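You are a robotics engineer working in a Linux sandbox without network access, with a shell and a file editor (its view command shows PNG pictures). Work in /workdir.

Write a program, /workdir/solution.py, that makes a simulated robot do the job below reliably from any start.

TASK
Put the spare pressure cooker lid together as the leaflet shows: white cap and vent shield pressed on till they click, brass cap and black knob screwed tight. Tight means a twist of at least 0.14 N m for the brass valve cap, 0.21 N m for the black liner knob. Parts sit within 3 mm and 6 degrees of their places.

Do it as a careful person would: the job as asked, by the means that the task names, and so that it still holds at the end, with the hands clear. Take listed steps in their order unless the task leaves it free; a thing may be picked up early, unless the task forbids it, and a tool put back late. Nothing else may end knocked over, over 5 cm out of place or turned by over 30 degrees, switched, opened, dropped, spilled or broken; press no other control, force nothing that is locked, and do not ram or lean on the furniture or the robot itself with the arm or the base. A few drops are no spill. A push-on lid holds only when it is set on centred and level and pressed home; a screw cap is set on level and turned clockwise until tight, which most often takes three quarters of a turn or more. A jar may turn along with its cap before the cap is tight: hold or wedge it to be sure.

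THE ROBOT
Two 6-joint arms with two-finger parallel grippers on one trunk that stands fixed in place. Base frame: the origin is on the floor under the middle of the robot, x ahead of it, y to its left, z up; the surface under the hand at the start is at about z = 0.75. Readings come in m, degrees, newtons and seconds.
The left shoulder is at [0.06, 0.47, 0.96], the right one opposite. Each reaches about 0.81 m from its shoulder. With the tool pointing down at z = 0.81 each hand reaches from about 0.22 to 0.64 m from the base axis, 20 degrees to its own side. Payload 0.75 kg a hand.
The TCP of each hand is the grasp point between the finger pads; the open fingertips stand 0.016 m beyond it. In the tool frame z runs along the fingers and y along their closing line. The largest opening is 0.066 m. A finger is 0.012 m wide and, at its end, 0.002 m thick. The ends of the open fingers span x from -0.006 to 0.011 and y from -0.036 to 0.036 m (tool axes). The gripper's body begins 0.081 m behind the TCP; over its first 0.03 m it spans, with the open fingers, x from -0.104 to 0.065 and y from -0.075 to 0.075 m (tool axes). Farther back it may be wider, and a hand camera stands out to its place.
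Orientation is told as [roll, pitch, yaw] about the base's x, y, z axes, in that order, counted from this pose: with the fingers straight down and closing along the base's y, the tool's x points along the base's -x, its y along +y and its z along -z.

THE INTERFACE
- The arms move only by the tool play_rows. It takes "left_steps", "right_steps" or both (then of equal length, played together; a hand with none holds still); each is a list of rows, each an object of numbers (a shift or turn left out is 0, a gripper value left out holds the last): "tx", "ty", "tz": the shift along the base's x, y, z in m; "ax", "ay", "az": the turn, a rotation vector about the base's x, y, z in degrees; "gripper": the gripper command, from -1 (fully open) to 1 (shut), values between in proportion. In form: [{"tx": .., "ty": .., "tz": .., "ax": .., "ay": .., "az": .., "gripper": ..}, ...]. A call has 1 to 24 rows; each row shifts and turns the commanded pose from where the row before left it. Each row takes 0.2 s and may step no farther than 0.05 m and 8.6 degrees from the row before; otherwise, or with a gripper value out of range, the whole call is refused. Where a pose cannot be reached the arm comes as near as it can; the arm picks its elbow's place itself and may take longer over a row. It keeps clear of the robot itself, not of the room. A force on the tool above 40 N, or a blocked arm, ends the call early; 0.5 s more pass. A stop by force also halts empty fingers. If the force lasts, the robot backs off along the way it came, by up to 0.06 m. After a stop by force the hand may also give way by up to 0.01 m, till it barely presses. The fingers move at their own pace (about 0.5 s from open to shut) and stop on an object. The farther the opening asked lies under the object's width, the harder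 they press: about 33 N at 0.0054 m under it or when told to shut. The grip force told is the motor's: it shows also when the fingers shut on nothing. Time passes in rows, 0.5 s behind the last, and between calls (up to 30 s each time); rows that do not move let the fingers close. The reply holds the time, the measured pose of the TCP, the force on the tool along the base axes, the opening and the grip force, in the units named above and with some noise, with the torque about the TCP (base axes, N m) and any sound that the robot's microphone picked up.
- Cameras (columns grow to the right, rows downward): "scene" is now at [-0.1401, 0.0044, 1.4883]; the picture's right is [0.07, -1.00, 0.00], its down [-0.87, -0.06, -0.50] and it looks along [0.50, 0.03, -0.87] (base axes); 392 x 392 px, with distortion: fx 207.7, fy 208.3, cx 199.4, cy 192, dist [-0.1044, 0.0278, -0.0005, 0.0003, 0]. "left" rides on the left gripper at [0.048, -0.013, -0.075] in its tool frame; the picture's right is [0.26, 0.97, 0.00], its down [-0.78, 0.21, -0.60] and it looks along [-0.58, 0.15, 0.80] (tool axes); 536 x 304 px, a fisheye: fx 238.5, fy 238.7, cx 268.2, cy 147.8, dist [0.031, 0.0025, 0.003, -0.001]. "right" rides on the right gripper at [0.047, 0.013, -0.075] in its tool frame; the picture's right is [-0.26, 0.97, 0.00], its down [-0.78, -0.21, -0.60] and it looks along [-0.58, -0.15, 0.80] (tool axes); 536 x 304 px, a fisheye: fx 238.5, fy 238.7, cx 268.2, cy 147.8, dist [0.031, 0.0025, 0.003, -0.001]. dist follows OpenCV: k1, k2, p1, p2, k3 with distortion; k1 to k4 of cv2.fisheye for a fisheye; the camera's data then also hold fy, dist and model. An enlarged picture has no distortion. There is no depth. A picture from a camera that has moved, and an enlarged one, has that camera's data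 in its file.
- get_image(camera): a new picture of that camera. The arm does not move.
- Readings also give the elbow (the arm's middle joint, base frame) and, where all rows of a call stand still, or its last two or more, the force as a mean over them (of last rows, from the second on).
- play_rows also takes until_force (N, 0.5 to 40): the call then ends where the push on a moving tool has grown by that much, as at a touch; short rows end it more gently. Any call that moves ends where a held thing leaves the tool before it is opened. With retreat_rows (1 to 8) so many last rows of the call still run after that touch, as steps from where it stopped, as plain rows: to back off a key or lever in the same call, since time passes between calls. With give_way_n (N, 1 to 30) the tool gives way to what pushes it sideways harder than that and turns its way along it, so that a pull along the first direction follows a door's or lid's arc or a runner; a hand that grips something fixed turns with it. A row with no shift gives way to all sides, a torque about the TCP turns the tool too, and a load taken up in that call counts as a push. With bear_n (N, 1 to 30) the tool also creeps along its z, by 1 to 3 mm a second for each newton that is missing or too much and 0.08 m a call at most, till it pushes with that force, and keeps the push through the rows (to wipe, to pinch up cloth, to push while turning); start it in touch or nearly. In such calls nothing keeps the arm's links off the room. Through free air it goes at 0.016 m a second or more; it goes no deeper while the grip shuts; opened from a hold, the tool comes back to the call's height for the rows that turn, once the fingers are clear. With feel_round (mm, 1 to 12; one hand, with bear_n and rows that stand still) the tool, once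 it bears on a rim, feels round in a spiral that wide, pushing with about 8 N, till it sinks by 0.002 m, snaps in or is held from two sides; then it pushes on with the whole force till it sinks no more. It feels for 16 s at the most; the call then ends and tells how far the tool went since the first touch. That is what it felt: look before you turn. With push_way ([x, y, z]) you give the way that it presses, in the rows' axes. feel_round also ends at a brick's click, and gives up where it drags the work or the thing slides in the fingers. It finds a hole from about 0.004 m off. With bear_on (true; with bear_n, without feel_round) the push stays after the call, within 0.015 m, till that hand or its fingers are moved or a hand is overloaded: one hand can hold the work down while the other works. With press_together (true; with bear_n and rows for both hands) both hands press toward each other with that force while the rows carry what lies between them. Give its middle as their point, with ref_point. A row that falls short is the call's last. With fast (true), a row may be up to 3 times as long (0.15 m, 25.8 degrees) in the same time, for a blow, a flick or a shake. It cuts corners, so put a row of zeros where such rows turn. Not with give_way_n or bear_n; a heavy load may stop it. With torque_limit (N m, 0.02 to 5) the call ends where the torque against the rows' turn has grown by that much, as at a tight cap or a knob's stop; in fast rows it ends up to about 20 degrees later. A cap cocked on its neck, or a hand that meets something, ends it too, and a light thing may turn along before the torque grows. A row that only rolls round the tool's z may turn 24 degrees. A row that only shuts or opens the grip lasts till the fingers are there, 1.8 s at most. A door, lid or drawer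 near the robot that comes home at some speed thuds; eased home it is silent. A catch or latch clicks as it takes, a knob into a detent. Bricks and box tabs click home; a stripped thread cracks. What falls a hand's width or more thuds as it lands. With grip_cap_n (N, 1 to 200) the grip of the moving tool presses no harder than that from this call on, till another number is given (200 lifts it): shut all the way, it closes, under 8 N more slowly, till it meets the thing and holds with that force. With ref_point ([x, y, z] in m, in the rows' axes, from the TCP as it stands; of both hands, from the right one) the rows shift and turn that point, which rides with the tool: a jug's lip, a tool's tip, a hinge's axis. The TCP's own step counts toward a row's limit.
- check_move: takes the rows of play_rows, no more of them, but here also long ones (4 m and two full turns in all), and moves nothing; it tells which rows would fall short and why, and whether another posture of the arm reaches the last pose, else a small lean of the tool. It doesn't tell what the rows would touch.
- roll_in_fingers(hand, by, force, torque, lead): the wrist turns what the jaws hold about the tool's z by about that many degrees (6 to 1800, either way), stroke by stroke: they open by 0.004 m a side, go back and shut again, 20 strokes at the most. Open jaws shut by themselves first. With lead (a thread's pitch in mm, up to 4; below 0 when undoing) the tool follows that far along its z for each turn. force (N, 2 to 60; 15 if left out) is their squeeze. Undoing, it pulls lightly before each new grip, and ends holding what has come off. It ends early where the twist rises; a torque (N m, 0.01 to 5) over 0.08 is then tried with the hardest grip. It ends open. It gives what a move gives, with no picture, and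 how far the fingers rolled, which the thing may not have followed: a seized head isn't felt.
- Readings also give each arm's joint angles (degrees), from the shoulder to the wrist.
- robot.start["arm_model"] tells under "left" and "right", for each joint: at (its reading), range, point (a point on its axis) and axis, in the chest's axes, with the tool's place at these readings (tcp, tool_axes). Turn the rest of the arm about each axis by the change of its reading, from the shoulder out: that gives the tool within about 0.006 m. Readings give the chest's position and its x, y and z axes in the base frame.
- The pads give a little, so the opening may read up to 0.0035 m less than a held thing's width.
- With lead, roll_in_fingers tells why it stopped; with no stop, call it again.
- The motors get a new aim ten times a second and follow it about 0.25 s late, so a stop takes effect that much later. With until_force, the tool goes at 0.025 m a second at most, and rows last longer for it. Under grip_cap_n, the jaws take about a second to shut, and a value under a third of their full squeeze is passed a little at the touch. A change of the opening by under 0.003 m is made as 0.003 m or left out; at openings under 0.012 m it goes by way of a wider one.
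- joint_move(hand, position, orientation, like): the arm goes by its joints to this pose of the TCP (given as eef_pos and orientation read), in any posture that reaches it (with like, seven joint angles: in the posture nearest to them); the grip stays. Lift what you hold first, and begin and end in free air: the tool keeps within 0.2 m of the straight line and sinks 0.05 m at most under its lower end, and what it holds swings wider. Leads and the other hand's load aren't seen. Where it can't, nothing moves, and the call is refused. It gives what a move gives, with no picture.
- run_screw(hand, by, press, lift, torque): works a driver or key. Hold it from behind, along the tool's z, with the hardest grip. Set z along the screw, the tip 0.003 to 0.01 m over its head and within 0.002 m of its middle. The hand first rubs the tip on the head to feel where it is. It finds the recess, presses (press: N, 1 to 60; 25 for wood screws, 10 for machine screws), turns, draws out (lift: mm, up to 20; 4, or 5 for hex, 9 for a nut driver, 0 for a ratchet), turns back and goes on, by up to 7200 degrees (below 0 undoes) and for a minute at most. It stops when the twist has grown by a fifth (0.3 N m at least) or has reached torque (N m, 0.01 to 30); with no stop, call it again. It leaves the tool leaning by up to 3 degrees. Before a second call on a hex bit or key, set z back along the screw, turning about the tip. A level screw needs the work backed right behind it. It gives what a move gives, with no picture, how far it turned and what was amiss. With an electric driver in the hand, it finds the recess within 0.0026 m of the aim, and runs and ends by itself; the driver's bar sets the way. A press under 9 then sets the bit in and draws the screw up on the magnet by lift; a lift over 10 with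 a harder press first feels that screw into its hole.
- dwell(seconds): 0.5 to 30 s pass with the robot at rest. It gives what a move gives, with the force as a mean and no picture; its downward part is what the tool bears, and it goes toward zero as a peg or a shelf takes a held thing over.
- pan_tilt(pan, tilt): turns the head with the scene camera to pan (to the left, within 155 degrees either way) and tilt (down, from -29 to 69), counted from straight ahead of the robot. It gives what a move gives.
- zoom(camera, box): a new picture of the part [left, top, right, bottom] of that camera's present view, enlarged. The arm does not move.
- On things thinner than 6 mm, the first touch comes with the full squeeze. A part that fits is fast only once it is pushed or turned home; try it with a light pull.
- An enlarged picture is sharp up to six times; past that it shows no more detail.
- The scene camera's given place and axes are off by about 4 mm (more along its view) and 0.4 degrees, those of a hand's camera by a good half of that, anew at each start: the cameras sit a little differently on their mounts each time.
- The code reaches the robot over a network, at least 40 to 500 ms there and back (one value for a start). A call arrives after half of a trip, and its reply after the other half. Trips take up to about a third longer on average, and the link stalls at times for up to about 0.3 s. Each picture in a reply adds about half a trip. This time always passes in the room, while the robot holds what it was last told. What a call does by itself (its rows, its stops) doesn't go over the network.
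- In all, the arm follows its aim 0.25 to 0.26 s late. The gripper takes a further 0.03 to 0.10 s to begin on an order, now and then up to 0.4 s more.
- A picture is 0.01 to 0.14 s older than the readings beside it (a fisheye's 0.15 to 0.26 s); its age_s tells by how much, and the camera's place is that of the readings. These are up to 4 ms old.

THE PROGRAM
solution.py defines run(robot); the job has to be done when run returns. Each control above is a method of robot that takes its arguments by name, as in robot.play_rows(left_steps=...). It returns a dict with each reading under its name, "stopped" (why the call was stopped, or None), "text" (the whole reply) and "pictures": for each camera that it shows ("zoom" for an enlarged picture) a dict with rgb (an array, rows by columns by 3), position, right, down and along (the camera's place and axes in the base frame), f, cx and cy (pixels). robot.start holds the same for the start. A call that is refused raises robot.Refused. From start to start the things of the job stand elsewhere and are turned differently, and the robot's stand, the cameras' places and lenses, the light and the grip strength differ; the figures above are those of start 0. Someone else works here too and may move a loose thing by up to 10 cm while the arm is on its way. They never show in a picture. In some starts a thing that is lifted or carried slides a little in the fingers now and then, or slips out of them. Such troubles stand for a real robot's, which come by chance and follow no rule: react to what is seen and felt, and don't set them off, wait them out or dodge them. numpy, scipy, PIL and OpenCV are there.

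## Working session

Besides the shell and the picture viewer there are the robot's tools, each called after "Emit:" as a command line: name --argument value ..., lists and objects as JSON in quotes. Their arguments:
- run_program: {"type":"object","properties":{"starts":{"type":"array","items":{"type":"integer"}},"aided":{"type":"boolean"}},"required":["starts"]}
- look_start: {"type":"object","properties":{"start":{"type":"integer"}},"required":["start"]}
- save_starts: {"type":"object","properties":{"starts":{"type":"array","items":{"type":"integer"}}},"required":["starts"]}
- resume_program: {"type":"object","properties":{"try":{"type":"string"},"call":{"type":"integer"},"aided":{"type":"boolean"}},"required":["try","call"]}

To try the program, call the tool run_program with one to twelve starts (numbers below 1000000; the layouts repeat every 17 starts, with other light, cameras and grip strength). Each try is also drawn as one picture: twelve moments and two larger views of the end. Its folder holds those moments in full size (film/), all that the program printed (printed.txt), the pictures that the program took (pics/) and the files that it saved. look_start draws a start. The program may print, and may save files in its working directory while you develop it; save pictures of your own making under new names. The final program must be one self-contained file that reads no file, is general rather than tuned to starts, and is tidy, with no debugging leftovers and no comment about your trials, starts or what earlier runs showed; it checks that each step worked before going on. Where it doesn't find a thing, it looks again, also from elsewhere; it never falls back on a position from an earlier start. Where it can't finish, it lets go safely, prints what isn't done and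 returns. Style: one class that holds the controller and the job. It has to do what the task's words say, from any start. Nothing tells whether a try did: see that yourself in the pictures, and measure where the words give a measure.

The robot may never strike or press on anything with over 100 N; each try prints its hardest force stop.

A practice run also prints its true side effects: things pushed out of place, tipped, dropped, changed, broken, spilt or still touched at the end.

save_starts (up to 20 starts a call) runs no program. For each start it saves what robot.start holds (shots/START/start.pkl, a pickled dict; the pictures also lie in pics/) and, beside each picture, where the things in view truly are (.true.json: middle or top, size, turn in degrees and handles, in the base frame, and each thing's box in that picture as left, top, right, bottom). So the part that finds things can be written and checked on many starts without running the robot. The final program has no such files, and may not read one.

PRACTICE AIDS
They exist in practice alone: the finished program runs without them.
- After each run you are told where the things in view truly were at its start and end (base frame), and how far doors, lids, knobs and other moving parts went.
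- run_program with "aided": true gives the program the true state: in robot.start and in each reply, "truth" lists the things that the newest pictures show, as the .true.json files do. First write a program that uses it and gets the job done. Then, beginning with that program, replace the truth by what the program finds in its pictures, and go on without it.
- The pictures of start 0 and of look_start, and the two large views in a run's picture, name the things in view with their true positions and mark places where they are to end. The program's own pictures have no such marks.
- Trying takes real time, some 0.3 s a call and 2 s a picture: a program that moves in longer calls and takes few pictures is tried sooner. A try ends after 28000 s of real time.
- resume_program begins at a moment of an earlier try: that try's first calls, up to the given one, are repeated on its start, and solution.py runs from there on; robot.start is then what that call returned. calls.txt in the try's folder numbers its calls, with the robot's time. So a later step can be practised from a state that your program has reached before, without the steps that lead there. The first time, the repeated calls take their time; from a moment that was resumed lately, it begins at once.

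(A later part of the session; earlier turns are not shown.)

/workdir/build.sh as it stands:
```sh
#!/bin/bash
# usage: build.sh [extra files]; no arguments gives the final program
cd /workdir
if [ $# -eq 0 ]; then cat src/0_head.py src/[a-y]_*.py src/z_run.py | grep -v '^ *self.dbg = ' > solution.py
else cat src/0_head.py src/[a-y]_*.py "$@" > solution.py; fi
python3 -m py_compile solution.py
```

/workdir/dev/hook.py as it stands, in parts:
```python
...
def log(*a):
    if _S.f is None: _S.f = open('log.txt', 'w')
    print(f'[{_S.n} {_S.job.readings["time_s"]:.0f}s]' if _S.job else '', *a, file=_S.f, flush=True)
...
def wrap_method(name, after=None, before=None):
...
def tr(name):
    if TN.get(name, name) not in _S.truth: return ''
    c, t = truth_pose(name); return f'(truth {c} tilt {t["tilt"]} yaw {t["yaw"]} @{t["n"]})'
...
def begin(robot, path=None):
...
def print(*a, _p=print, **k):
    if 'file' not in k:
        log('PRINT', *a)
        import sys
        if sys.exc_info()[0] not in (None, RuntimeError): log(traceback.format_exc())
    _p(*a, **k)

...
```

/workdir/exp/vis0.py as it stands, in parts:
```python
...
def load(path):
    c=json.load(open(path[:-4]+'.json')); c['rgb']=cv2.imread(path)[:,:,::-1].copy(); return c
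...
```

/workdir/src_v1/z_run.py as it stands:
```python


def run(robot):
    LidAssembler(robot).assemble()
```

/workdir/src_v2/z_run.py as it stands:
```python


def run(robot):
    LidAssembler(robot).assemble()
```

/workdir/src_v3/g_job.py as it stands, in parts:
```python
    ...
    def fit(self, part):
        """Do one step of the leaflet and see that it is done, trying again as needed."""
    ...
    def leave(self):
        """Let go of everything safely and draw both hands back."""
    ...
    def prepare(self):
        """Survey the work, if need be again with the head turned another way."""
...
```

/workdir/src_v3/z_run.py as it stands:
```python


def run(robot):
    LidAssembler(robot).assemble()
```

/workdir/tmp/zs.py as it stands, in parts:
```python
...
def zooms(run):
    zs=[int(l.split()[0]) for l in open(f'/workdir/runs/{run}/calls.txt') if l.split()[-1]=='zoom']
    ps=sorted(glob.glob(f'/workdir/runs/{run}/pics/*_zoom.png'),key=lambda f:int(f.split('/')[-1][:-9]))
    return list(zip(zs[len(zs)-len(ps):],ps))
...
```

View /workdir/tmp/m.jpg

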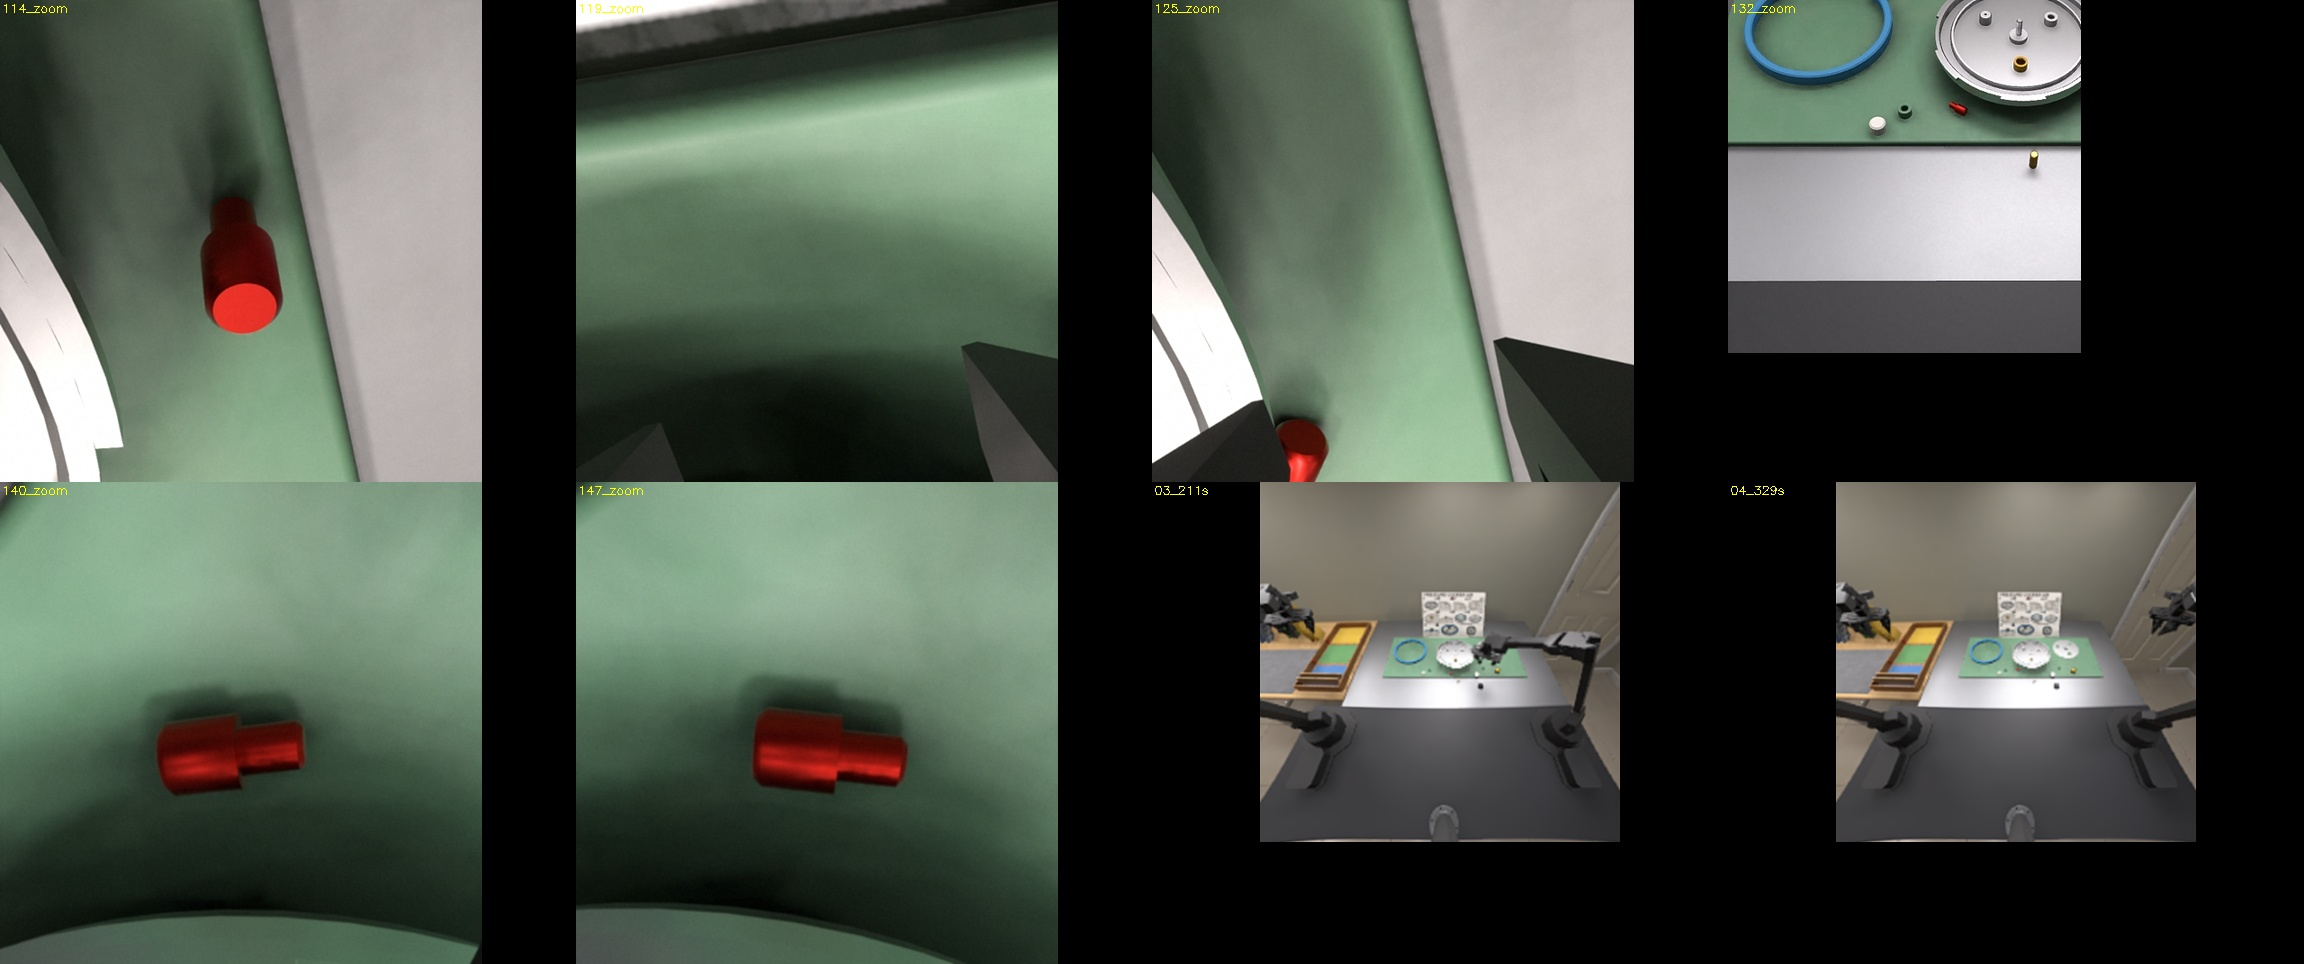

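```bash
cd /workdir; python3 - <<'E'
import sys,json,numpy as np
sys.path.append('/workdir/tmp'); from zs import zooms
Z=zooms('054_start2011')
T={int(l.split()[0]):float(l.split()[1]) for l in open('runs/054_start2011/calls.txt') if l.split()[0].isdigit()}
for n,p in Z:
    if 114<=n<=400:
        j=json.load(open(p.replace('.png','.json')))
        P=np.array(j['position'])*1000;a=np.array(j['along'])
        z=800 if j['f']<400 else 765
        print(n,int(T[n]),p.split('/')[-1],P.round(),'aim',(P+a*(z-P[2])/a[2]).round()[:2],int(j['f']))
E
cat exp/full.py; cat exp/draws.py; cat dev/hook.py | head -120
```

```text
114 262 140_zoom.png [386.  83. 888.] aim [508. -53.] 897
119 282 147_zoom.png [371.  63. 885.] aim [517. -32.] 912
126 303 155_zoom.png [ 458. -110.  910.] aim [642. -16.] 308
128 305 157_zoom.png [ 463. -106.  892.] aim [623. -24.] 307
138 323 168_zoom.png [ 465. -114.  906.] aim [642. -12.] 310
143 338 174_zoom.png [374.  64. 884.] aim [519. -30.] 908
150 359 182_zoom.png [ 462. -108.  911.] aim [655. -11.] 308
152 362 184_zoom.png [ 465. -105.  891.] aim [621. -25.] 305
167 387 201_zoom.png [ 476. -120.  910.] aim [660. -17.] 307
169 392 203_zoom.png [349.  24. 881.] aim [521.  -4.] 971
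173 402 207_zoom.png [ 473. -115.  912.] aim [670. -23.] 308
175 405 209_zoom.png [ 474. -114.  889.] aim [631. -41.] 309
189 428 224_zoom.png [ 475. -117.  907.] aim [659. -22.] 307
191 433 227_zoom.png [347.  26. 883.] aim [522.  -2.] 985
195 443 231_zoom.png [ 471. -118.  911.] aim [666. -28.] 312
197 445 233_zoom.png [ 474. -112.  891.] aim [634. -37.] 307
206 460 243_zoom.png [ 474. -120.  906.] aim [656. -30.] 312
208 465 245_zoom.png [346.  26. 883.] aim [522.  -2.] 984
212 475 249_zoom.png [ 472. -117.  910.] aim [666. -29.] 311
214 477 251_zoom.png [ 476. -114.  891.] aim [636. -40.] 309
224 494 262_zoom.png [ 476. -117.  908.] aim [666. -20.] 306
226 499 264_zoom.png [346.  25. 880.] aim [515.  -3.] 984
230 508 269_zoom.png [ 473. -118.  911.] aim [668. -30.] 312
232 511 271_zoom.png [ 475. -113.  892.] aim [638. -39.] 308
242 527 281_zoom.png [ 473. -118.  906.] aim [657. -29.] 309
244 532 283_zoom.png [347.  27. 883.] aim [522.  -1.] 986
248 542 288_zoom.png [ 473. -117.  911.] aim [667. -28.] 311
250 544 290_zoom.png [ 475. -114.  891.] aim [635. -39.] 308
268 573 309_zoom.png [ 473. -119.  906.] aim [657. -27.] 309
273 581 314_zoom.png [348.  26. 882.] aim [522.  -2.] 974
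277 591 318_zoom.png [ 473. -117.  912.] aim [671. -28.] 312
279 594 320_zoom.png [ 477. -114.  892.] aim [639. -40.] 309
290 612 332_zoom.png [ 474. -119.  906.] aim [658. -28.] 309
292 617 334_zoom.png [347.  26. 883.] aim [523.  -3.] 983
296 627 338_zoom.png [ 473. -115.  912.] aim [670. -25.] 309
298 629 340_zoom.png [ 475. -113.  892.] aim [637. -40.] 309
310 649 353_zoom.png [ 476. -118.  908.] aim [662. -22.] 308
312 654 355_zoom.png [347.  25. 881.] aim [519.  -3.] 969
316 664 360_zoom.png [ 472. -117.  910.] aim [664. -31.] 312
318 666 362_zoom.png [ 477. -113.  892.] aim [639. -40.] 309
327 681 371_zoom.png [ 475. -119.  907.] aim [663. -26.] 309
329 686 373_zoom.png [348.  26. 881.] aim [519.  -2.] 979
333 696 377_zoom.png [ 474. -117.  911.] aim [670. -28.] 312
335 698 379_zoom.png [ 476. -114.  892.] aim [638. -41.] 310
347 718 392_zoom.png [ 481. -130.  906.] aim [665. -39.] 308
349 722 394_zoom.png [353. -19. 880.] aim [518.  43.] 966
356 743 402_zoom.png [443.  61. 882.] aim [424. -39.] 1176
358 745 404_zoom.png [444.  58. 861.] aim [429. -25.] 1028
374 772 420_zoom.png [386.  82. 886.] aim [506. -51.] 906
379 783 426_zoom.png [416. -28. 889.] aim [450.  45.] 1313
381 785 428_zoom.png [418. -27. 870.] aim [448.  34.] 1155
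394 804 441_zoom.png [418. -30. 875.] aim [450.  34.] 1363
398 814 445_zoom.png [345. 145. 860.] aim [327.  74.] 1363
def run(robot):
    begin(robot).assemble()
def run(robot):
    j = begin(robot)
    j.prepare()
    random = np.random.default_rng(int(1e4 * robot.start['left_eef_pos'][0]))
    for part in j.parts:
        for a in random.uniform(0, 2 * np.pi, 8):
            place = j.lid_home + 34 * np.array([np.cos(a), np.sin(a), 0])
            if j.lid_can_go(place):
                try: j.draw_lid(place)
                except RuntimeError as e: print('draw', part.name, e); j.recover()
                break
        j.fit(part)
    j.leave()


# ---- development hooks
import pickle, time, traceback
np.set_printoptions(precision=2, suppress=True, linewidth=200)
_LOG = []; _S = SimpleNamespace(job=None, n=0, truth={}, f=None, data=[], t0=time.time())
def log(*a):
    if _S.f is None: _S.f = open('log.txt', 'w')
    print(f'[{_S.n} {_S.job.readings["time_s"]:.0f}s]' if _S.job else '', *a, file=_S.f, flush=True)
def slim(v): return SimpleNamespace(**{k: x for k, x in vars(v).items() if k not in ('gx', 'gy', 'smooth', 'maps')})
def fat(v):
    w = make_view(v.rgb, v.f, v.centre, v.T); vars(w).update(vars(v)); return w
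def dump(name, obj): pickle.dump(obj, open(name + '.pkl', 'wb'))
def overlay(view, items, z=1):
    im = cv2.resize(view.rgb[:, :, ::-1], None, fx=z, fy=z, interpolation=cv2.INTER_CUBIC).copy()
    for c in cv2.findContours(view.hidden.copy(), cv2.RETR_LIST, cv2.CHAIN_APPROX_SIMPLE)[0]: cv2.polylines(im, [(c * z).astype(np.int32)], True, (255, 160, 0), 1)
    for (shape, T), col in zip(items, [(255, 0, 255), (0, 255, 255), (255, 255, 0), (0, 0, 255)] * 9):
        uv = traced(view, shape, T, 5 / z / scale(view, T[:3, 3]))[1]
        for u in uv[in_picture(view, uv)]: cv2.circle(im, tuple(np.round(((u + .5) * z - .5) * 8).astype(int)), 7, col, -1, cv2.LINE_AA, 3)
    return im
def snap(tag, view, items, text=''):
    im = overlay(view, items); cv2.putText(im, f'{_S.n} {tag} {text}', (3, 14), 0, .5, (0, 0, 0), 3); cv2.putText(im, f'{_S.n} {tag} {text}', (3, 14), 0, .5, (0, 255, 255), 1)
    cv2.imwrite(f'v{_S.n:04d}_{tag}.jpg', im)
def desc(T): return f'{np.round(T[:3, 3], 1)} lean {lean(T) / DEG:.1f} az {np.arctan2(T[1, 2], T[0, 2]) / DEG:.0f} yaw {np.arctan2(T[1, 0], T[0, 0]) / DEG:.1f}'
def wrap_method(name, after=None, before=None):
    old = getattr(LidAssembler, name, None)
    if old is None: return
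    def new(self, *a, **k):
        _S.job = self
        if before: before(self, *a, **k)
        r = old(self, *a, **k)
        if after: after(self, r, *a, **k)
        return r
    setattr(LidAssembler, name, new)
def _call(self, r, control, **k):
    _S.n += 1
    for t in r.get('truth') or []: _S.truth[t['name']] = dict(t, n=_S.n)
    if r.get('stopped'): log('STOPPED', control, r['stopped'])
    known = ('time_s', 'left_', 'right_', 'chest', 'head pan', 'truth')
    extra = [l for l in r['text'].splitlines() if l.strip() and not l.startswith(known) and 'joints allow' not in l]
    if extra and control not in ('zoom', 'get_image'): log('TEXT', control, ' | '.join(extra)[:400])
wrap_method('call', _call)
TN=dict(zip(['red float','white cap','plunger','brass cap','vent shield','sealing ring','liner plate','black knob'],['red float','white float cap','safety valve plunger','brass valve cap','vent shield','blue sealing ring','aluminum liner plate','black liner knob']))
DU = np.r_[1, 1, 1, DEG, DEG, DEG]
def truth_pose(name):
    t = _S.truth[TN.get(name, name)]; return np.array(t['centre']) * 1000, t
def tr(name):
    if TN.get(name, name) not in _S.truth: return ''
    c, t = truth_pose(name); return f'(truth {c} tilt {t["tilt"]} yaw {t["yaw"]} @{t["n"]})'
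def _view(s, r, *a, **k): _S.view = r
wrap_method('hand_view', _view)
wrap_method('sight_lid', lambda s, r, view, doubt: log('lid', round(r.score, 2), desc(r.T)) if r.score < .5 else 0)
wrap_method('calibrate_mount', lambda s, r, h: log('mount', h, r) if not r else 0)
wrap_method('calibrate', lambda s, r: log('calib', desc(s.lid), tr('spare cooker lid'), *[s.arms[h].errors / DEG for h in HANDS], s.gains))
wrap_method('find_small', lambda s, r, wanted, *a: log('leads', [(p.name, [(round(float(f.score), 2), apply(f.T, p.middle).round()) for f in p.leads[:2]]) for p in wanted]))
wrap_method('inspect', lambda s, r, p, lead: (log('inspect', p.name, r, *((apply(p.T, p.middle).round(1), f'lean {lean(p.T)/DEG:.1f}') if r else ()), tr(p.name)), snap('insp', _S.view, [(p.shape, p.T if r else lead)], p.name)))
def _plan(s, r, p, **k):
    if r is None: return log('PLAN none', p.name)
    h, g, T, last = r.hand, r.grasp, r.goal, r.last
    log('PLAN', p.name, h, 'last' if last else 'stage', f'pitch {np.arctan2(np.hypot(*g[:2, 2]), -g[2, 2]) / DEG * -np.sign(g[2, 0]):.0f}', 'q pick', (joints(h, p.T @ g) / DEG).round(), 'put', (joints(h, T @ g) / DEG).round(), desc(T))
wrap_method('plan', _plan)
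def _pre(s, *a, **k): _S.old = SimpleNamespace(lid=s.lid, grasp=s.held.grasp if s.held else None)
wrap_method('settle', lambda s, r, h, *a, **k: log(f' settle {_S.n - _S.n0}x {r:.1f}', (difference(a[0], s.true_pose(h), *a[1:2] or [PAD]) / DU).round(1), forces(s, h) if r > 1.8 else ''), lambda s, *a, **k: setattr(_S, 'n0', _S.n))
wrap_method('fingers', lambda s, r, h, o: log(f' fingers {o:.1f} -> {r:.1f} F {s.readings[h + "_grip_force"]}'))
def forces(s, h): return f'F {np.array(s.readings[h + "_contact_force"])} M {np.array(s.readings[h + "_moment"])}'
def _lower(s, r, T, depth, force=0):
    h = s.held.hand; log(f' lower to {depth:.1f} push {force:.0f} -> {r:.1f}', (difference(s.true_pose(h) @ inv(s.held.grasp), T) / DU).round(1), forces(s, h))
wrap_method('lower', _lower)

def save(j, tag=''):
    dump(f'state{_S.n}{tag}', ({k: v for k, v in vars(j).items() if k not in ('robot', 'maps', 'readings', 'bare_heights', 'dbg')}, _S.n, _S.truth))
def begin(robot, path=None):
    if path is None:
        j = LidAssembler(robot); _S.job = j
        for t in robot.start.get('truth') or []: _S.truth[t['name']] = dict(t, n=0)
        return j
    j = LidAssembler.__new__(LidAssembler); _S.job = j
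    state, _S.n, _S.truth = pickle.load(open(path, 'rb')); vars(j).update(state)
    for p, q in zip(j.parts, leaflet_parts()):
        vars(p).update({k: v for k, v in vars(q).items() if k not in vars(p) or k not in ('T', 'fitted', 'fastened', 'leads', 'failed_grasps', 'turned')})
    vars(j).setdefault('clicked', False); vars(j).setdefault('bad_stages', []); vars(j).setdefault('lid_lost', False); vars(j).setdefault('lid_home', j.lid[:3, 3])
    j.robot, j.readings = robot, dict(robot.start); j.bare_heights = workstation(j.board); j.map_heights(without=j.held.part if j.held else None)
    return j

def _hop(s, r, p, h):
    v, fit, pts, off = s.dbg; log(f'SITS {p.name} {r:.1f} score {fit.score:.2f} col {colour_match(v, p, fit.T):.2f}', (off / DU).round(1), tr(p.name), tr('spare cooker lid')); snap('sits', v, [(pts, fit.T)], f'{r:.1f} {fit.score:.2f}')
wrap_method('height_over_place', _hop)
wrap_method('tighten', lambda s, r, p, a, push: log('TIGHTEN', r, np.array(s.dbg), tr('spare cooker lid')))
wrap_method('refit_board', lambda s, r, v, p: log(' board', desc(s.board)))
wrap_method('twist', lambda s, r, p, a, push: log(f'TWIST {a / DEG:.0f} {r} push {push} total {p.turned / DEG:.0f}', forces(s, s.held.hand), 'q', (s.read_joints(s.held.hand) / DEG).round(), tr(p.name), tr('spare cooker lid')))
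wrap_method('fit', lambda s, r, p: (log('FITTED', p.name, f'real {time.time() - _S.t0:.0f}'), save(s)))
wrap_method('recover', None, lambda s: log('RECOVER'))
def print(*a, _p=print, **k):
    if 'file' not in k:
        log('PRINT', *a)
        import sys
        if sys.exc_info()[0] not in (None, RuntimeError): log(traceback.format_exc())
    _p(*a, **k)

def snaps(tag, views, items, text=''):
    ims = [overlay(v, items) for v in views]; h = max(len(i) for i in ims)
    im = np.hstack([cv2.resize(i, (h, h)) for i in ims])
    for c, w in (((0, 0, 0), 3), ((0, 255, 255), 1)): cv2.putText(im, f'{_S.n} {tag} {text}', (3, 34), 0, .6, c, w)
    cv2.imwrite(f'v{_S.n:04d}_{tag}.jpg', im)
def wrap_always(name, after):
    old = getattr(LidAssembler, name)
    def new(s, *a, **k):
        was = SimpleNamespace(lid=s.lid, grasp=s.held.grasp if s.held else None, T={p.name: p.T for p in s.parts}); s.dbg = None
        try: return old(s, *a, **k)
        finally:
            if s.dbg is not None and not (name == 'refit_loose' and a[1].name == 'lid'): after(s, was, s.dbg[0], s.dbg[1], *a, **k)
    setattr(LidAssembler, name, new)
wrap_always('refit_loose', lambda s, was, vs, f, h, p: (log(f' loose {f.score:.2f}', difference(f.T, was.T[p.name], p.middle) / DU), snaps('loose', vs, [(p.shape, f.T)], f'{p.name} {f.score:.2f}')))
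wrap_always('refit_held', lambda s, was, vs, f: (log(f' held {f.score:.2f}', difference(inv(s.held.grasp), inv(was.grasp), apply(was.grasp, PAD)) / DU), snaps('held', vs, [(s.held.part.shape, f.T)], f'{f.score:.2f}')))
wrap_always('refit_lid', lambda s, was, vs, f, *a, **k: (log(f' lidfit {f.score:.2f}', difference(f.T, was.lid) / DU), snaps('lid', vs, [(s.dbg[2], f.T)], f'{f.score:.2f}')))
wrap_method('grip', lambda s, r, p, h, g: log(' gripped', tr('spare cooker lid')) if p.turned else 0)
wrap_method('survey', lambda s, r, *a: (log('SURVEYED', f'real {time.time() - _S.t0:.0f}'), save(s)))
wrap_method('sweep', lambda s, r, *a: log('SWEPT', r), lambda s, p, st: log('SWEEP', p.name))
wrap_method('open_fingers', lambda s, r: log(' released', *[tr(p.name) for p in s.parts if p is _S.part]) if not _S.part.turned else 0, lambda s: setattr(_S, 'part', s.held.part))
```

```bash
cd /workdir; cat src/d_arm.py
```

```text
JOINT_STIFFNESS = np.array([43.0, 265.0, 227.0, 14.0, 52.0, 10.4])   # N m per radian, as it shows in a push
TRAVEL_ROOM = 20.0
STROKE = 118 * DEG
SNUG, WRIST_FRICTION = 0.12, 0.12   # N m
PARKED = {'left': np.array([20, -12, 95, 0, 85, 0]) * DEG, 'right': np.array([-20, -12, 95, 0, 85, 0]) * DEG}


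def gravity_levers(hand, q):
    """For each joint, the lever in metres with which the weight of the hand turns it onward."""
    return -jacobian(hand, q, (0, 0, -110))[2] / 1000


def droop(hand, q):
    """How far each joint comes to rest beyond its aim under gravity."""
    return (np.array([0, 0.12, 0.25, 0, 0, 0]) + np.array([0, 2.15, 0.6, 2, 1.2, 0]) * gravity_levers(hand, q)) * DEG


def play(load):
    """How far each joint stays short of its aim by friction, given how far its load bends it."""
    return np.array([0.11, 0.08, 0.25, 0, 0, 0]) * DEG + np.array([0, 0.6, 0, 0, 0, 0]) * np.abs(load)


def box_round(picture, points, least, most):
    """The square box of a distorted picture that holds points of its camera's frame."""
    slope = norm(points[:, :2], axis=1, keepdims=True) / np.maximum(points[:, 2:], 1)
    if picture.get('model') == 'fisheye':
        radius = np.arctan(slope) * (1 + picture['dist'][0] * np.arctan(slope) ** 2)
    else:
        radius = slope * (1 + picture['dist'][0] * slope ** 2 + picture['dist'][1] * slope ** 4)
    pixels = np.array([picture['cx'], picture['cy']]) + picture['f'] * radius * unit(points[:, :2])
    limit = np.array(picture['rgb'].shape[1::-1])
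    low, high = np.clip(pixels.min(0), 0, limit), np.clip(pixels.max(0), 0, limit)
    size = int(np.clip((high - low).max(), least, min(most, limit.min())))
    corner = np.clip((low + high - size) / 2, 0, limit - size).astype(int)
    return [int(corner[0]), int(corner[1]), int(corner[0]) + size, int(corner[1]) + size]


def ball(centre, radius):
    return centre + radius * unit(np.array([(x, y, z) for x in (-1, 0, 1) for y in (-1, 0, 1) for z in (-1, 0, 1)]))


class LidAssembler:
    """Drives the two soft arms by what their cameras see and puts the lid together."""

    def __init__(self, robot):
        self.robot = robot
        self.readings = dict(robot.start)
        self.lenses = dict(robot.start['pictures'])
        self.gains = dict.fromkeys(self.lenses, np.ones(3))
        self.clicked = False
        self.arms = {}
        for hand in HANDS:
            given = inv(self.read_pose(hand)) @ camera_pose(self.lenses[hand])
            self.arms[hand] = SimpleNamespace(
                aim=None, way=np.ones(6), bias=np.zeros((2, 6)), errors=np.zeros(9), given_mount=given, mount=given)
        self.scene_fix = np.eye(4)
        self.board = self.lid = self.lid_home = None
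        self.lid_lost = False
        self.bad_stages = []
        self.parts = leaflet_parts()
        self.held = None
        self.bare_heights = np.full(MAP_SIZE, 850, np.float32)
        self.maps = {30: self.bare_heights}

    # Readings

    def call(self, control, **arguments):
        reply = getattr(self.robot, control)(**arguments)
        self.readings.update(reply)
        heard = ' '.join(line for line in reply['text'].lower().splitlines() if 'heard' in line)
        self.clicked |= 'snap' in heard or 'click' in heard
        return reply

    def read_pose(self, hand):
        R = Rotation.from_euler('xyz', self.readings[hand + '_orientation'], degrees=True).as_matrix()
        return pose(R @ FINGERS_DOWN, 1000 * np.array(self.readings[hand + '_eef_pos']))

    def read_joints(self, hand):
        return joints(hand, self.read_pose(hand))

    def opening(self, hand):
        return 1000 * self.readings[hand + '_width']

    def reading_error(self, hand, q, errors=None):
        """What the joints truly stand beyond their readings: a fixed part and one that grows with their load."""
        errors = self.arms[hand].errors if errors is None else errors
        return errors[:6] + np.r_[0, errors[6:8], errors[8], errors[8], 0] * gravity_levers(hand, q)

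    def true_pose(self, hand, q=None, errors=None):
        q = self.read_joints(hand) if q is None else q
        return forward(hand, q + self.reading_error(hand, q, errors))[0]

    def joints_for(self, hand, T):
        q = joints(hand, T)
        return q - self.reading_error(hand, q - self.reading_error(hand, q))

    # Motion

    def anchor(self, hand):
        """Set the commanded pose anew, so that it is known exactly and the hand rests where it is."""
        arm, q = self.arms[hand], self.read_joints(hand)
        arm.aim = q - droop(hand, q)
        T = forward(hand, arm.aim)[0]
        angles = Rotation.from_matrix(T[:3, :3] @ FINGERS_DOWN).as_euler('xyz', degrees=True)
        self.call('joint_move', hand=hand, position=list(T[:3, 3] / 1000), orientation=list(angles),
                  like=list(self.readings[hand + '_joint angles']))
        arm.bias[:] = 0

    def play(self, hand, aims, shake=True, **limits):
        """Send the joints through a list of aims; true if a torque limit ended it.

        A last small roll to and fro frees the wrist from friction.
        """
        arm, steps = self.arms[hand], []
        T = forward(hand, arm.aim)[0]
        for aim in aims + ([aims[-1] + np.eye(6)[5] * 2 * DEG, aims[-1]] if shake else []) + [aims[-1]]:
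            before, T = T, forward(hand, aim)[0]
            step = difference(T, before)
            count = int(max(norm(step[:3]) / 45, norm(step[3:]) / (8 * DEG))) + 1
            steps += [np.r_[step[:3] / 1000, step[3:] / DEG] / count] * count
        rows = [dict(zip(('tx', 'ty', 'tz', 'ax', 'ay', 'az'), map(float, step))) for step in steps]
        for first in range(0, len(rows), 24):
            stopped = self.call('play_rows', **{hand + '_steps': rows[first:first + 24]}, **limits)['stopped']
            if stopped:
                self.anchor(hand)
                if limits and 'torque' in stopped:
                    return True
                raise RuntimeError(f'the {hand} arm was stopped: {stopped}')
        arm.aim = aims[-1]
        return False

    def aim_for(self, hand, q, force=(0, 0, 0), point=PAD):
        """The aim that brings the joints to q from the side they come from, pushing with a force in newtons."""
        arm = self.arms[hand]
        load = droop(hand, q) - jacobian(hand, q, point)[:3].T @ force / 1000 / JOINT_STIFFNESS
        return q - load + arm.way * play(load) + np.where(arm.way > 0, *arm.bias)

    def follow(self, hand, tools, push=0.0, **limits):
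        """Go through a list of true poses, pushing down with a force in newtons."""
        arm, before, aims = self.arms[hand], self.read_joints(hand), []
        for q in (self.joints_for(hand, T) for T in tools):
            arm.way = np.where(np.abs(q - before) > 0.05 * DEG, np.sign(q - before), arm.way)
            aims.append(self.aim_for(hand, q, -push * UP))
            before = q
        return self.play(hand, aims, not push, **limits)

    def line(self, hand, T, pace=8.0):
        """Go straight to a true pose, by pace millimetres a row."""
        start = self.true_pose(hand)
        step = difference(T, start, PAD)
        count = int(max(norm(step[:3]) / pace, norm(step[3:]) / (4 * DEG))) + 1
        self.follow(hand, [moved(start, step * (k + 1) / count, PAD) for k in range(count)])

    def travel(self, hand, goal):
        """Go to joint readings by a way on which the gripper and what it holds stay above everything."""
        cloud = [fingertips(self.opening(hand)), behind_fingertips(self.opening(hand))]
        if self.held and self.held.hand == hand:
            cloud.append(apply(inv(self.held.grasp), self.held.part.hull))
        start = self.read_joints(hand)
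        count = int((np.abs(goal - start) / (np.array([3, 3.5, 4.5, 7, 7, 8]) * DEG)).max()) + 2
        tools = np.array([self.true_pose(hand, q) for q in np.linspace(start, goal, count)])
        rises = maximum_filter1d(np.maximum(TRAVEL_ROOM - headroom(self.maps[30], tools, np.vstack(cloud)), 0), 5)
        up, down = (np.linspace(0, rise, int(np.ceil(rise / 15)) + 1) for rise in rises[[0, -1]])
        path = [shift(z=z) @ tools[0] for z in up[1:]] + [shift(z=z) @ T for z, T in zip(rises, tools)]
        path += [shift(z=z) @ tools[-1] for z in np.r_[down, down[-1]][::-1]]
        self.follow(hand, path)

    def go(self, hand, T):
        """Bring a hand to a true pose, with the other one out of its way."""
        self.park(HANDS[hand == 'left'])
        self.travel(hand, self.joints_for(hand, T))

    def nudge(self, hand, T, point=PAD, force=(0, 0, 0), learn=True):
        """One closed-loop step toward a true pose. Joints with play turn back only where it is worth it."""
        arm, q = self.arms[hand], self.read_joints(hand)
        weights = np.r_[1, 1, 0.6, np.full(3, 0.5 / DEG)]
        error = difference(T, self.true_pose(hand), point) * weights
        J = jacobian(hand, q + self.reading_error(hand, q), point) * weights[:, None]
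        free = np.ones(6, bool)
        for _ in range(3):
            step = np.linalg.solve((J * free).T @ (J * free) + np.eye(6) * (0.1 / DEG) ** 2, (J * free).T @ error)
            free &= (step * arm.way > 0) | (np.abs(step) >= np.array([0.1, 0.2, 0.2, 0, 0, 0]) * DEG)
        step *= free
        arm.way = np.where(step != 0, np.sign(step), arm.way)
        self.play(hand, [self.aim_for(hand, q + step, force, point)])
        if learn:
            miss = 0.5 * (q + step - self.read_joints(hand))
            sides = np.array([arm.way > 0, arm.way < 0]) | (np.arange(6) > 2)
            arm.bias = np.clip(arm.bias + sides * miss, -0.5 * DEG, 0.5 * DEG)
        return difference(T, self.true_pose(hand), point)

    def settle(self, hand, T, point=PAD, within=0.6):
        """Nudge a hand till it is at a true pose; returns by how much it still misses."""
        error, weights = difference(T, self.true_pose(hand), point), (1, 1, 0.6)
        for _ in range(8):
            if norm(error[:3] * weights) < within and norm(error[3:]) < 1.5 * DEG:
                break
            error = self.nudge(hand, T, point)
        return norm(error[:3] * weights)

    def fingers(self, hand, opening):
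        row = {'gripper': float(np.clip(1 - 2 * opening / FULL_OPENING, -1, 1))}
        for _ in range(3):
            if not self.call('play_rows', **{hand + '_steps': [row]})['stopped']:
                break
            self.anchor(hand)
        return self.opening(hand)

    def park(self, hand):
        if np.abs(self.read_joints(hand) - PARKED[hand]).max() > 5 * DEG:
            self.travel(hand, PARKED[hand])

    # Pictures

    def zoom(self, camera, T, points, least, most):
        """An enlarged, white-balanced picture of points from a camera at a pose; it carries the pose as it is read."""
        box = box_round(self.lenses[camera], apply(inv(T), points), least, most)
        picture = self.call('zoom', camera=camera, box=box)['pictures']['zoom']
        rgb = np.clip(picture['rgb'] * self.gains[camera], 0, 255).astype(np.uint8)
        view = make_view(rgb, picture['f'], (picture['cx'], picture['cy']), camera_pose(picture))
        view.subject = points.mean(0)
        return view

    def hand_view(self, hand, points):
        """An enlarged picture of points from a hand's camera, with the fingers masked."""
        arm = self.arms[hand]
        view = self.zoom(hand, self.true_pose(hand) @ arm.mount, points, 90, 300)
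        view.q = joints(hand, view.T @ inv(arm.given_mount))
        view.tool = self.true_pose(hand, view.q)
        view.T = view.tool @ arm.mount
        for piece in (np.vstack([FINGER_TIP, FINGER_ROOT]), np.vstack([FINGER_ROOT, FINGER_CARRIER])):
            for finger in both_fingers(piece, self.opening(hand)):
                hide(view, apply(view.tool, finger), 3)
        return view

    def scene_view(self, points, least=66, most=392):
        view = self.zoom('scene', self.scene_fix @ camera_pose(self.lenses['scene']), points, least, most)
        view.T = self.scene_fix @ view.T
        return view

    # Calibration

    def calibrate_mount(self, hand):
        """Find where the hand's camera truly sits from where it sees the open fingertips."""
        arm, edges = self.arms[hand], finger_edges(self.opening(hand))
        view = self.hand_view(hand, apply(self.true_pose(hand), np.vstack([edges[0] + d for d in ball(0, 9)])))
        view.T, view.hidden = arm.mount, 0 * view.hidden
        look = unit(PAD - arm.mount[:3, 3])
        starts = [slid_round(view, edges, pose(p=look * depth), PAD, 45) for depth in np.arange(-12, 13, 1.5)]
        starts = [pose(p=apply(T, PAD) - PAD) for _, T in sorted(starts, key=lambda start: -start[0])[:3]]
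        fit = max((align([view], edges, T, [6, 6, 6] + [0.1 * DEG] * 3, PAD) for T in starts), key=lambda f: f.score)
        if fit.score > 0.55:
            arm.mount = inv(fit.T) @ arm.mount
        return fit.score > 0.55

    def sighting_postures(self, hand, count):
        """Postures from which the hand sees the lid and which together tell most about the arm's errors."""
        random, mount = np.random.default_rng(0), self.arms[hand].mount
        bearing = np.arctan2(*(self.lid[:2, 3] - SHOULDER[hand][:2])[::-1])
        heading, tilt, roll, far = random.uniform((-2, -0.5, -0.5, 190), (2, 0.4, 0.5, 320), (20000, 4)).T
        R = tool_axes(bearing + heading, tilt) @ turn(0, roll)
        look = R @ mount[:3, :3] @ unit(np.array([0, -0.15, 1]))
        tools = pose(R, self.lid[:3, 3] - look * far[:, None] - R @ mount[:3, 3])
        usable = np.flatnonzero((freedom(joints(hand, tools)) > 4 * DEG) & (look[:, 2] < -0.55))
        cloud = np.vstack([fingertips(FULL_OPENING), behind_fingertips(FULL_OPENING)])
        usable = usable[headroom(self.maps[30], tools[usable], cloud) > 45]
        found = []
        for k in sorted(usable, key=lambda k: max(look[k, 2], -0.7) + max(far[k], 270) / 600)[:600]:
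            q = joints(hand, tools[k])
            J = jacobian(hand, q, apply(inv(tools[k]), self.lid[:3, 3]))
            J[3:] /= 0.5 * DEG
            found.append((q, np.c_[J, np.eye(6)[:, [0, 1, 5]]], look[k, 2]))
        chosen = [min(found, key=lambda f: f[2] + 0.2 * abs(f[0][5]))]
        while len(chosen) < count:
            known = sum(f[1].T @ f[1] for f in chosen) + np.eye(9) * 1e-3
            found = [f for f in found if norm(f[0] - chosen[-1][0]) > 30 * DEG] or found
            chosen.append(max(found, key=lambda f: np.linalg.slogdet(known + f[1].T @ f[1])[1]))
        route = [chosen.pop(0)[0]]
        while chosen:
            route.append(chosen.pop(int(np.argmin([norm(f[0] - route[-1]) for f in chosen])))[0])
        return route

    def lid_shape(self):
        return LID.shape + [b for part in self.parts if part.fitted for b in set_at(part.shape, part.place)]

    def sight_lid(self, view, doubt):
        """The lid's pose as one picture shows it, given the angle by which the camera may be off."""
        shape, look = self.lid_shape(), self.lid[:3, 3] - view.T[:3, 3]
        small, spread = shrunk(view, 1.1 / scale(view, self.lid[:3, 3])), [30] * 3 + [5 * DEG] * 3
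        grid = 2.5 * DEG * np.arange(-int(doubt / (2.5 * DEG)), int(doubt / (2.5 * DEG)) + 1)
        starts = [slid_round(small, shape, moved(self.lid, np.r_[look * far, unit(look) * roll]), (0, 0, 0),
                             int(2 * doubt * small.f) + 4) for roll in grid for far in grid]
        fits = [align([small], shape, T, spread, windows=(5, 3, 2)) for _, T in sorted(starts, key=lambda s: -s[0])[:3]]
        rough, fits = max(fits, key=lambda fit: fit.score).T, []
        for far in (0, -0.03, 0.03):   # the walls lie so close that one is easily taken for the next
            T = align([view], LID_FITTINGS, pose(p=look * far) @ rough, spread, windows=(5, 3, 2)).T
            for start in (T, pose(p=look * far) @ rough):
                fits.append(align([view], shape, start, spread, windows=(4, 3, 2, 2)))
        return max(fits, key=lambda fit: fit.score)

    def solve_calibration(self, sightings, first_guess):
        """The joints' reading errors and the lid's place that explain all sightings of the lid."""
        usual = np.r_[np.zeros(6), 0.6, 0.8, 1.0] * DEG
        spread = np.r_[0.7, 0.7, 0.7, 2.5, 2.5, 3.5, 0.5, 0.8, 1.5] * DEG

        def lid_at(x):
            return pose(turn(2, x[20]), (x[18], x[19], LID_FLOOR))

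        def misfit(x):
            errors = dict(zip(HANDS, (x[:9], x[9:18])))
            rows = [(errors[hand] - usual) / spread for hand in HANDS] + [(x[18:20] - first_guess[:2, 3]) / 6]
            for seen in sightings:
                off = difference(self.true_pose(seen.hand, seen.view.q, errors[seen.hand]) @ seen.T, lid_at(x))
                rows.append(off / np.r_[np.full(3, 0.8), np.full(3, 0.4 * DEG)] / (1 if seen.score > 0.48 else 4))
            return np.concatenate(rows)

        yaw = np.arctan2(self.lid[1, 0], self.lid[0, 0])
        start = np.r_[self.arms['left'].errors, self.arms['right'].errors, self.lid[:2, 3], yaw]
        best = least_squares(misfit, start, loss='soft_l1', f_scale=2, x_scale=np.r_[spread, spread, 5, 5, DEG],
                             max_nfev=15)
        self.arms['left'].errors, self.arms['right'].errors = best.x[:9], best.x[9:18]
        return lid_at(best.x)

    def calibrate(self):
        """Let each hand look at the lid from several postures, to learn how its readings differ from the truth."""
        sightings, first_guess = [], self.lid
        for hand, side in zip(HANDS, (1, -1)):
            for y in (150, 50, 250):
                self.go(hand, pose(tool_axes(-side * 60 * DEG, 0), (260, side * y, 900)))
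                self.gains[hand] = np.ones(3)
                if self.calibrate_mount(hand):
                    break
            views = []
            for q in self.sighting_postures(hand, 7):
                self.go(hand, forward(hand, q)[0])
                view = self.hand_view(hand, apply(self.lid, ball(0, 150) * (1, 1, 0.2)))
                fit = self.sight_lid(view, (7.5 if not views else 3 if len(views) < 3 else 2) * DEG)
                if fit.score > 0.3:
                    views.append(view)
                    sightings.append(SimpleNamespace(hand=hand, view=view, score=fit.score, T=inv(view.tool) @ fit.T))
                    self.lid = self.solve_calibration(sightings, first_guess)
            if len(views) < 4:
                raise RuntimeError(f'the {hand} hand could not make out the lid')
            for seen in sightings[-len(views):]:   # an early fit may have caught the wrong edges
                tool = self.true_pose(hand, seen.view.q)
                seen.view.T = tool @ self.arms[hand].mount
                fit = align([seen.view], self.lid_shape(), self.lid, [30] * 3 + [5 * DEG] * 3, windows=(5, 3, 2, 2))
                if fit.score > seen.score:
                    seen.score, seen.T = fit.score, inv(tool) @ fit.T
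            self.lid = self.solve_calibration(sightings, first_guess)
            floor = apply(self.lid, [(r * np.cos(a), r * np.sin(a), 0) for r in (25, 80) for a in range(44)])
            self.gains[hand] = np.median([tint(view, floor) for view in views], 0)
        self.scene_fix, self.lid_home = pose(p=self.lid[:3, 3] - first_guess[:3, 3]), self.lid[:3, 3]
```

```bash
cd /workdir; cat > exp/first.py <<'E'
wrap_method('draw_lid', lambda s, r, place: log('DRAWN to', (s.lid[:3, 3] - s.lid_home).round(1), tr('spare cooker lid')), lambda s, place: log('DRAW from', (s.lid[:3, 3] - s.lid_home).round(1), 'to', (place - s.lid_home).round(1), tr('spare cooker lid')))
def run(robot):
    j = begin(robot)
    j.prepare()
    j.fit(j.parts[0])
    j.leave()
E
./build.sh dev/hook.py exp/first.py; cat lg.sh; cat src/c_zplan.py
```

```text
#!/bin/bash
# lg.sh run from to [width]
sed 's/tilt 0 //g; s/(truth/(/g; s/@[0-9]*//g; s/limit //; s/  */ /g; s/\[ /[/g' /workdir/runs/$1/log.txt | grep -v "TEXT play_rows stopped" | awk -F'[][ ]' -v a=$2 -v b=$3 '$2>=a && $2<=b' | cut -c1-${4:-170}


# Choosing grasps

SPINS = np.arange(48) * 7.5 * DEG
LEAST_GAP = 2.8


def freedom(q):
    """How far, at the least, postures are from a joint's limit, the stretched arm and the straight wrist."""
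    low, high = np.array([-150, -60, 33, -140, 20, -160]) * DEG, np.array([150, 65, 140, 140, 118, 160]) * DEG
    return np.minimum(q - low, high - q).min(-1)


def awkwardness(hand, tools):
    """The cost of the postures for tool poses; infinite where the hand cannot be there and a little above."""
    q = joints(hand, tools)
    room = np.minimum(freedom(q), freedom(joints(hand, shift(z=30) @ tools)))
    cost = 1.5 * np.clip(1 - room / (30 * DEG), 0, 1) ** 2 + 0.06 * (q[..., 3] ** 2 + q[..., 5] ** 2)
    return np.where(room > 1 * DEG, cost, np.inf)


def crampedness(maps, tools, opening):
    """The cost of tool poses for coming close to things; infinite where the gripper would touch."""
    tips, rest = fingertips(opening), behind_fingertips(opening)
    room = headroom(maps[9], tools, rest)
    cost = 0.5 * (headroom(maps[4], tools, tips) < 0.5) + np.clip(1 - room / 25, 0, 1)
    return np.where((headroom(maps[1], tools, tips) > 0.5) & (room > 3), cost, np.inf)


def holding_costs(maps, part, hand, tools):
    """The cost of tool poses at which a hand is to grip a part or let it go."""
    return awkwardness(hand, tools) + crampedness(maps, tools, part.width + 2 * LEAST_GAP)


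def grasps(part):
    """The pitches of the kinds of grasp, and the tool's poses in the part's frame by kind and by spin."""
    pitch = (np.arange(-50, 51, 5) if part.large else np.arange(-140, 141, 5)) * DEG
    R = tool_axes(0, pitch)
    if part.grip[1]:
        R, pitch = np.vstack([R, tool_axes(np.pi, pitch)]), np.r_[pitch, pitch]
    sin, cos = np.abs(np.sin(pitch)), np.abs(np.cos(pitch))
    # A thin part that lies flat is taken with the very tips, and one that stands on its head further from that end.
    short = np.maximum(4 * sin + 5 * cos + 1.4 - part.width / 2, 0) / np.maximum(sin, 0.6)
    short *= (sin > 0.6) & (not part.large)
    lower = max(part.grip[2] + 8 - part.height, 0) * (np.abs(pitch) > 100 * DEG)
    at = part.grip - lower[:, None] * UP - R @ PAD - short[:, None] * R[:, :, 2]
    return pitch, pose(turn(2, SPINS)) @ pose(R, at)[:, None]


def grasp_costs(maps, part, T):
    """The cost of each grasp of a part at a pose, by hand, kind and spin."""
    tools = T @ grasps(part)[1]
    costs = np.full((2,) + tools.shape[:2], np.inf)
    sloping = np.abs(tools[..., 2, 1])
    usable = (tools[..., 2, 2] < -0.45) & (sloping < 0.4)
    for cost, hand in zip(costs, HANDS):
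        cost[usable] = awkwardness(hand, tools[usable]) + 20 * sloping[usable] ** 2
    usable = np.isfinite(costs).any(0)
    if usable.any():
        costs[:, usable] += crampedness(maps, tools[usable], part.width + 2 * LEAST_GAP)
    return costs


def widest_opening(maps, part, tool):
    for gap in (8, 6, 4):
        if headroom(maps[4], tool, fingertips(part.width + 2 * gap)) > 0:
            return part.width + 2 * gap
    return part.width + 2 * LEAST_GAP


def backed_off(tool, distance):
    """The tool drawn back, midway between straight up and along its fingers."""
    return pose(p=unit(UP - tool[:3, 2]) * distance) @ tool


def squared_up(part, T):
    """The pose spun about the part's own axis till its x points down, and put exactly on the level it is near."""
    if not part.large and 10 * DEG < lean(T) < 170 * DEG:
        T = T @ pose(turn(2, np.arctan2(-T[2, 1], -T[2, 0])))
    gaps = apply(T, part.hull)[:, 2].min() - np.array([TABLE, BOARD_TOP, LID_FLOOR])
    gap = gaps[np.abs(gaps).argmin()]
    return shift(z=-gap * (abs(gap) < 5)) @ T


def spun(T, axis, angles):
    """A pose turned anticlockwise about the z axis of another."""
    return axis @ pose(turn(2, angles)) @ inv(axis) @ T


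def near_poses(T):
    """A pose and some that are shifted and turned a little on the level, with a penalty for all but the first."""
    turned = spun(T, pose(p=T[:3, 3]), np.array([0, -8, 8]) * DEG)
    poses = np.vstack([T[None]] + [pose(p=at) @ turned for at in ball(0, 6)[1::3]])
    return poses, 2.0 * (np.arange(len(poses)) > 0)
```

Emit:
resume_program --try "054_start2011" --call 122 --aided true

```text
start 2011: the program crashed; ended at 295 s after 0 calls; force stops 0; side effects: none; picture: runs/055_start2011/film.png
truly, at the start (base frame, m): red float middle [0.405, -0.042, 0.774], turned -33.0 degrees; safety valve plunger middle [0.365, -0.082, 0.763], turned -84.0 degrees; blue sealing ring middle [0.588, 0.21, 0.772], turned -90.0 degrees; aluminum liner plate middle [0.619, -0.306, 0.771], turned -74.0 degrees; white float cap middle [0.413, 0.113, 0.769], turned -38.0 degrees; brass valve cap middle [0.426, -0.312, 0.776], turned -112.0 degrees; vent shield middle [0.394, -0.185, 0.774], turned 161.0 degrees; black liner knob middle [0.335, -0.202, 0.76], turned 153.0 degrees; spare cooker lid middle [0.538, -0.07, 0.797], turned -90.0 degrees; green prep board middle [0.563, -0.07, 0.762], turned -90.0 degrees
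truly, at the end (base frame, m): safety valve plunger middle [0.365, -0.082, 0.763], turned -84.0 degrees; blue sealing ring middle [0.588, 0.21, 0.772], turned -90.0 degrees; aluminum liner plate middle [0.619, -0.306, 0.771], turned -74.0 degrees; white float cap middle [0.413, 0.113, 0.769], turned -38.0 degrees; brass valve cap middle [0.426, -0.312, 0.776], turned -112.0 degrees; vent shield middle [0.394, -0.185, 0.774], turned 161.0 degrees; black liner knob middle [0.335, -0.202, 0.76], turned 153.0 degrees; tray divider middle [0.373, 0.691, 0.788], turned -90.0 degrees; tray divider middle [0.338, 0.691, 0.788], turned -90.0 degrees; linen tray middle [0.583, 0.691, 0.775], turned -90.0 degrees
Traceback (most recent call last):
  File "solution.py", line 2173, in run
    j = begin(robot)
  File "solution.py", line 2112, in begin
    j = LidAssembler(robot); _S.job = j
  File "solution.py", line 824, in __init__
    given = inv(self.read_pose(hand)) @ camera_pose(self.lenses[hand])
                                                    ~~~~~~~~~~~^^^^^^
KeyError: 'left'
```

```bash
cd /workdir; cat > exp/first.py <<'E'
wrap_method('draw_lid', lambda s, r, place: log('DRAWN to', (s.lid[:3, 3] - s.lid_home).round(1), tr('spare cooker lid')), lambda s, place: log('DRAW from', (s.lid[:3, 3] - s.lid_home).round(1), 'to', (place - s.lid_home).round(1), tr('spare cooker lid')))
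def run(robot):
    if 'left' not in robot.start.get('pictures', {}):
        pics = {}
        for c in ('scene', 'left', 'right'):
            r = robot.get_image(camera=c); pics.update(r['pictures'])
        robot.start = dict(robot.start, **{k: v for k, v in r.items() if k != 'pictures'}); robot.start['pictures'] = pics
    j = begin(robot)
    j.prepare()
    j.fit(j.parts[0])
    j.leave()
E
./build.sh dev/hook.py exp/first.py
```

```text
(no output)
```

Emit:
resume_program --try "054_start2011" --call 102 --aided true

```text
start 2011: the program ran to its end; ended at 899 s after 314 calls; force stops 0; side effects: none; picture: runs/056_start2011/film.png
truly, at the start (base frame, m): red float middle [0.405, -0.042, 0.774], turned -33.0 degrees; safety valve plunger middle [0.365, -0.082, 0.763], turned -84.0 degrees; blue sealing ring middle [0.588, 0.21, 0.772], turned -90.0 degrees; aluminum liner plate middle [0.619, -0.306, 0.771], turned -74.0 degrees; white float cap middle [0.413, 0.113, 0.769], turned -38.0 degrees; brass valve cap middle [0.426, -0.312, 0.776], turned -112.0 degrees; vent shield middle [0.394, -0.185, 0.774], turned 161.0 degrees; black liner knob middle [0.335, -0.202, 0.76], turned 153.0 degrees; spare cooker lid middle [0.538, -0.07, 0.797], turned -90.0 degrees; green prep board middle [0.563, -0.07, 0.762], turned -90.0 degrees
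truly, at the end (base frame, m): red float middle [0.587, -0.145, 0.811], turned -113.0 degrees; blue sealing ring middle [0.588, 0.21, 0.772], turned -90.0 degrees; aluminum liner plate middle [0.619, -0.306, 0.771], turned -74.0 degrees; brass valve cap middle [0.426, -0.312, 0.776], turned -112.0 degrees; vent shield middle [0.394, -0.185, 0.774], turned 161.0 degrees; black liner knob middle [0.335, -0.202, 0.76], turned 153.0 degrees; tray divider middle [0.373, 0.691, 0.788], turned -90.0 degrees; tray divider middle [0.338, 0.691, 0.788], turned -90.0 degrees; linen tray middle [0.583, 0.691, 0.775], turned -90.0 degrees
red float: the fingers do not get round the red float
```

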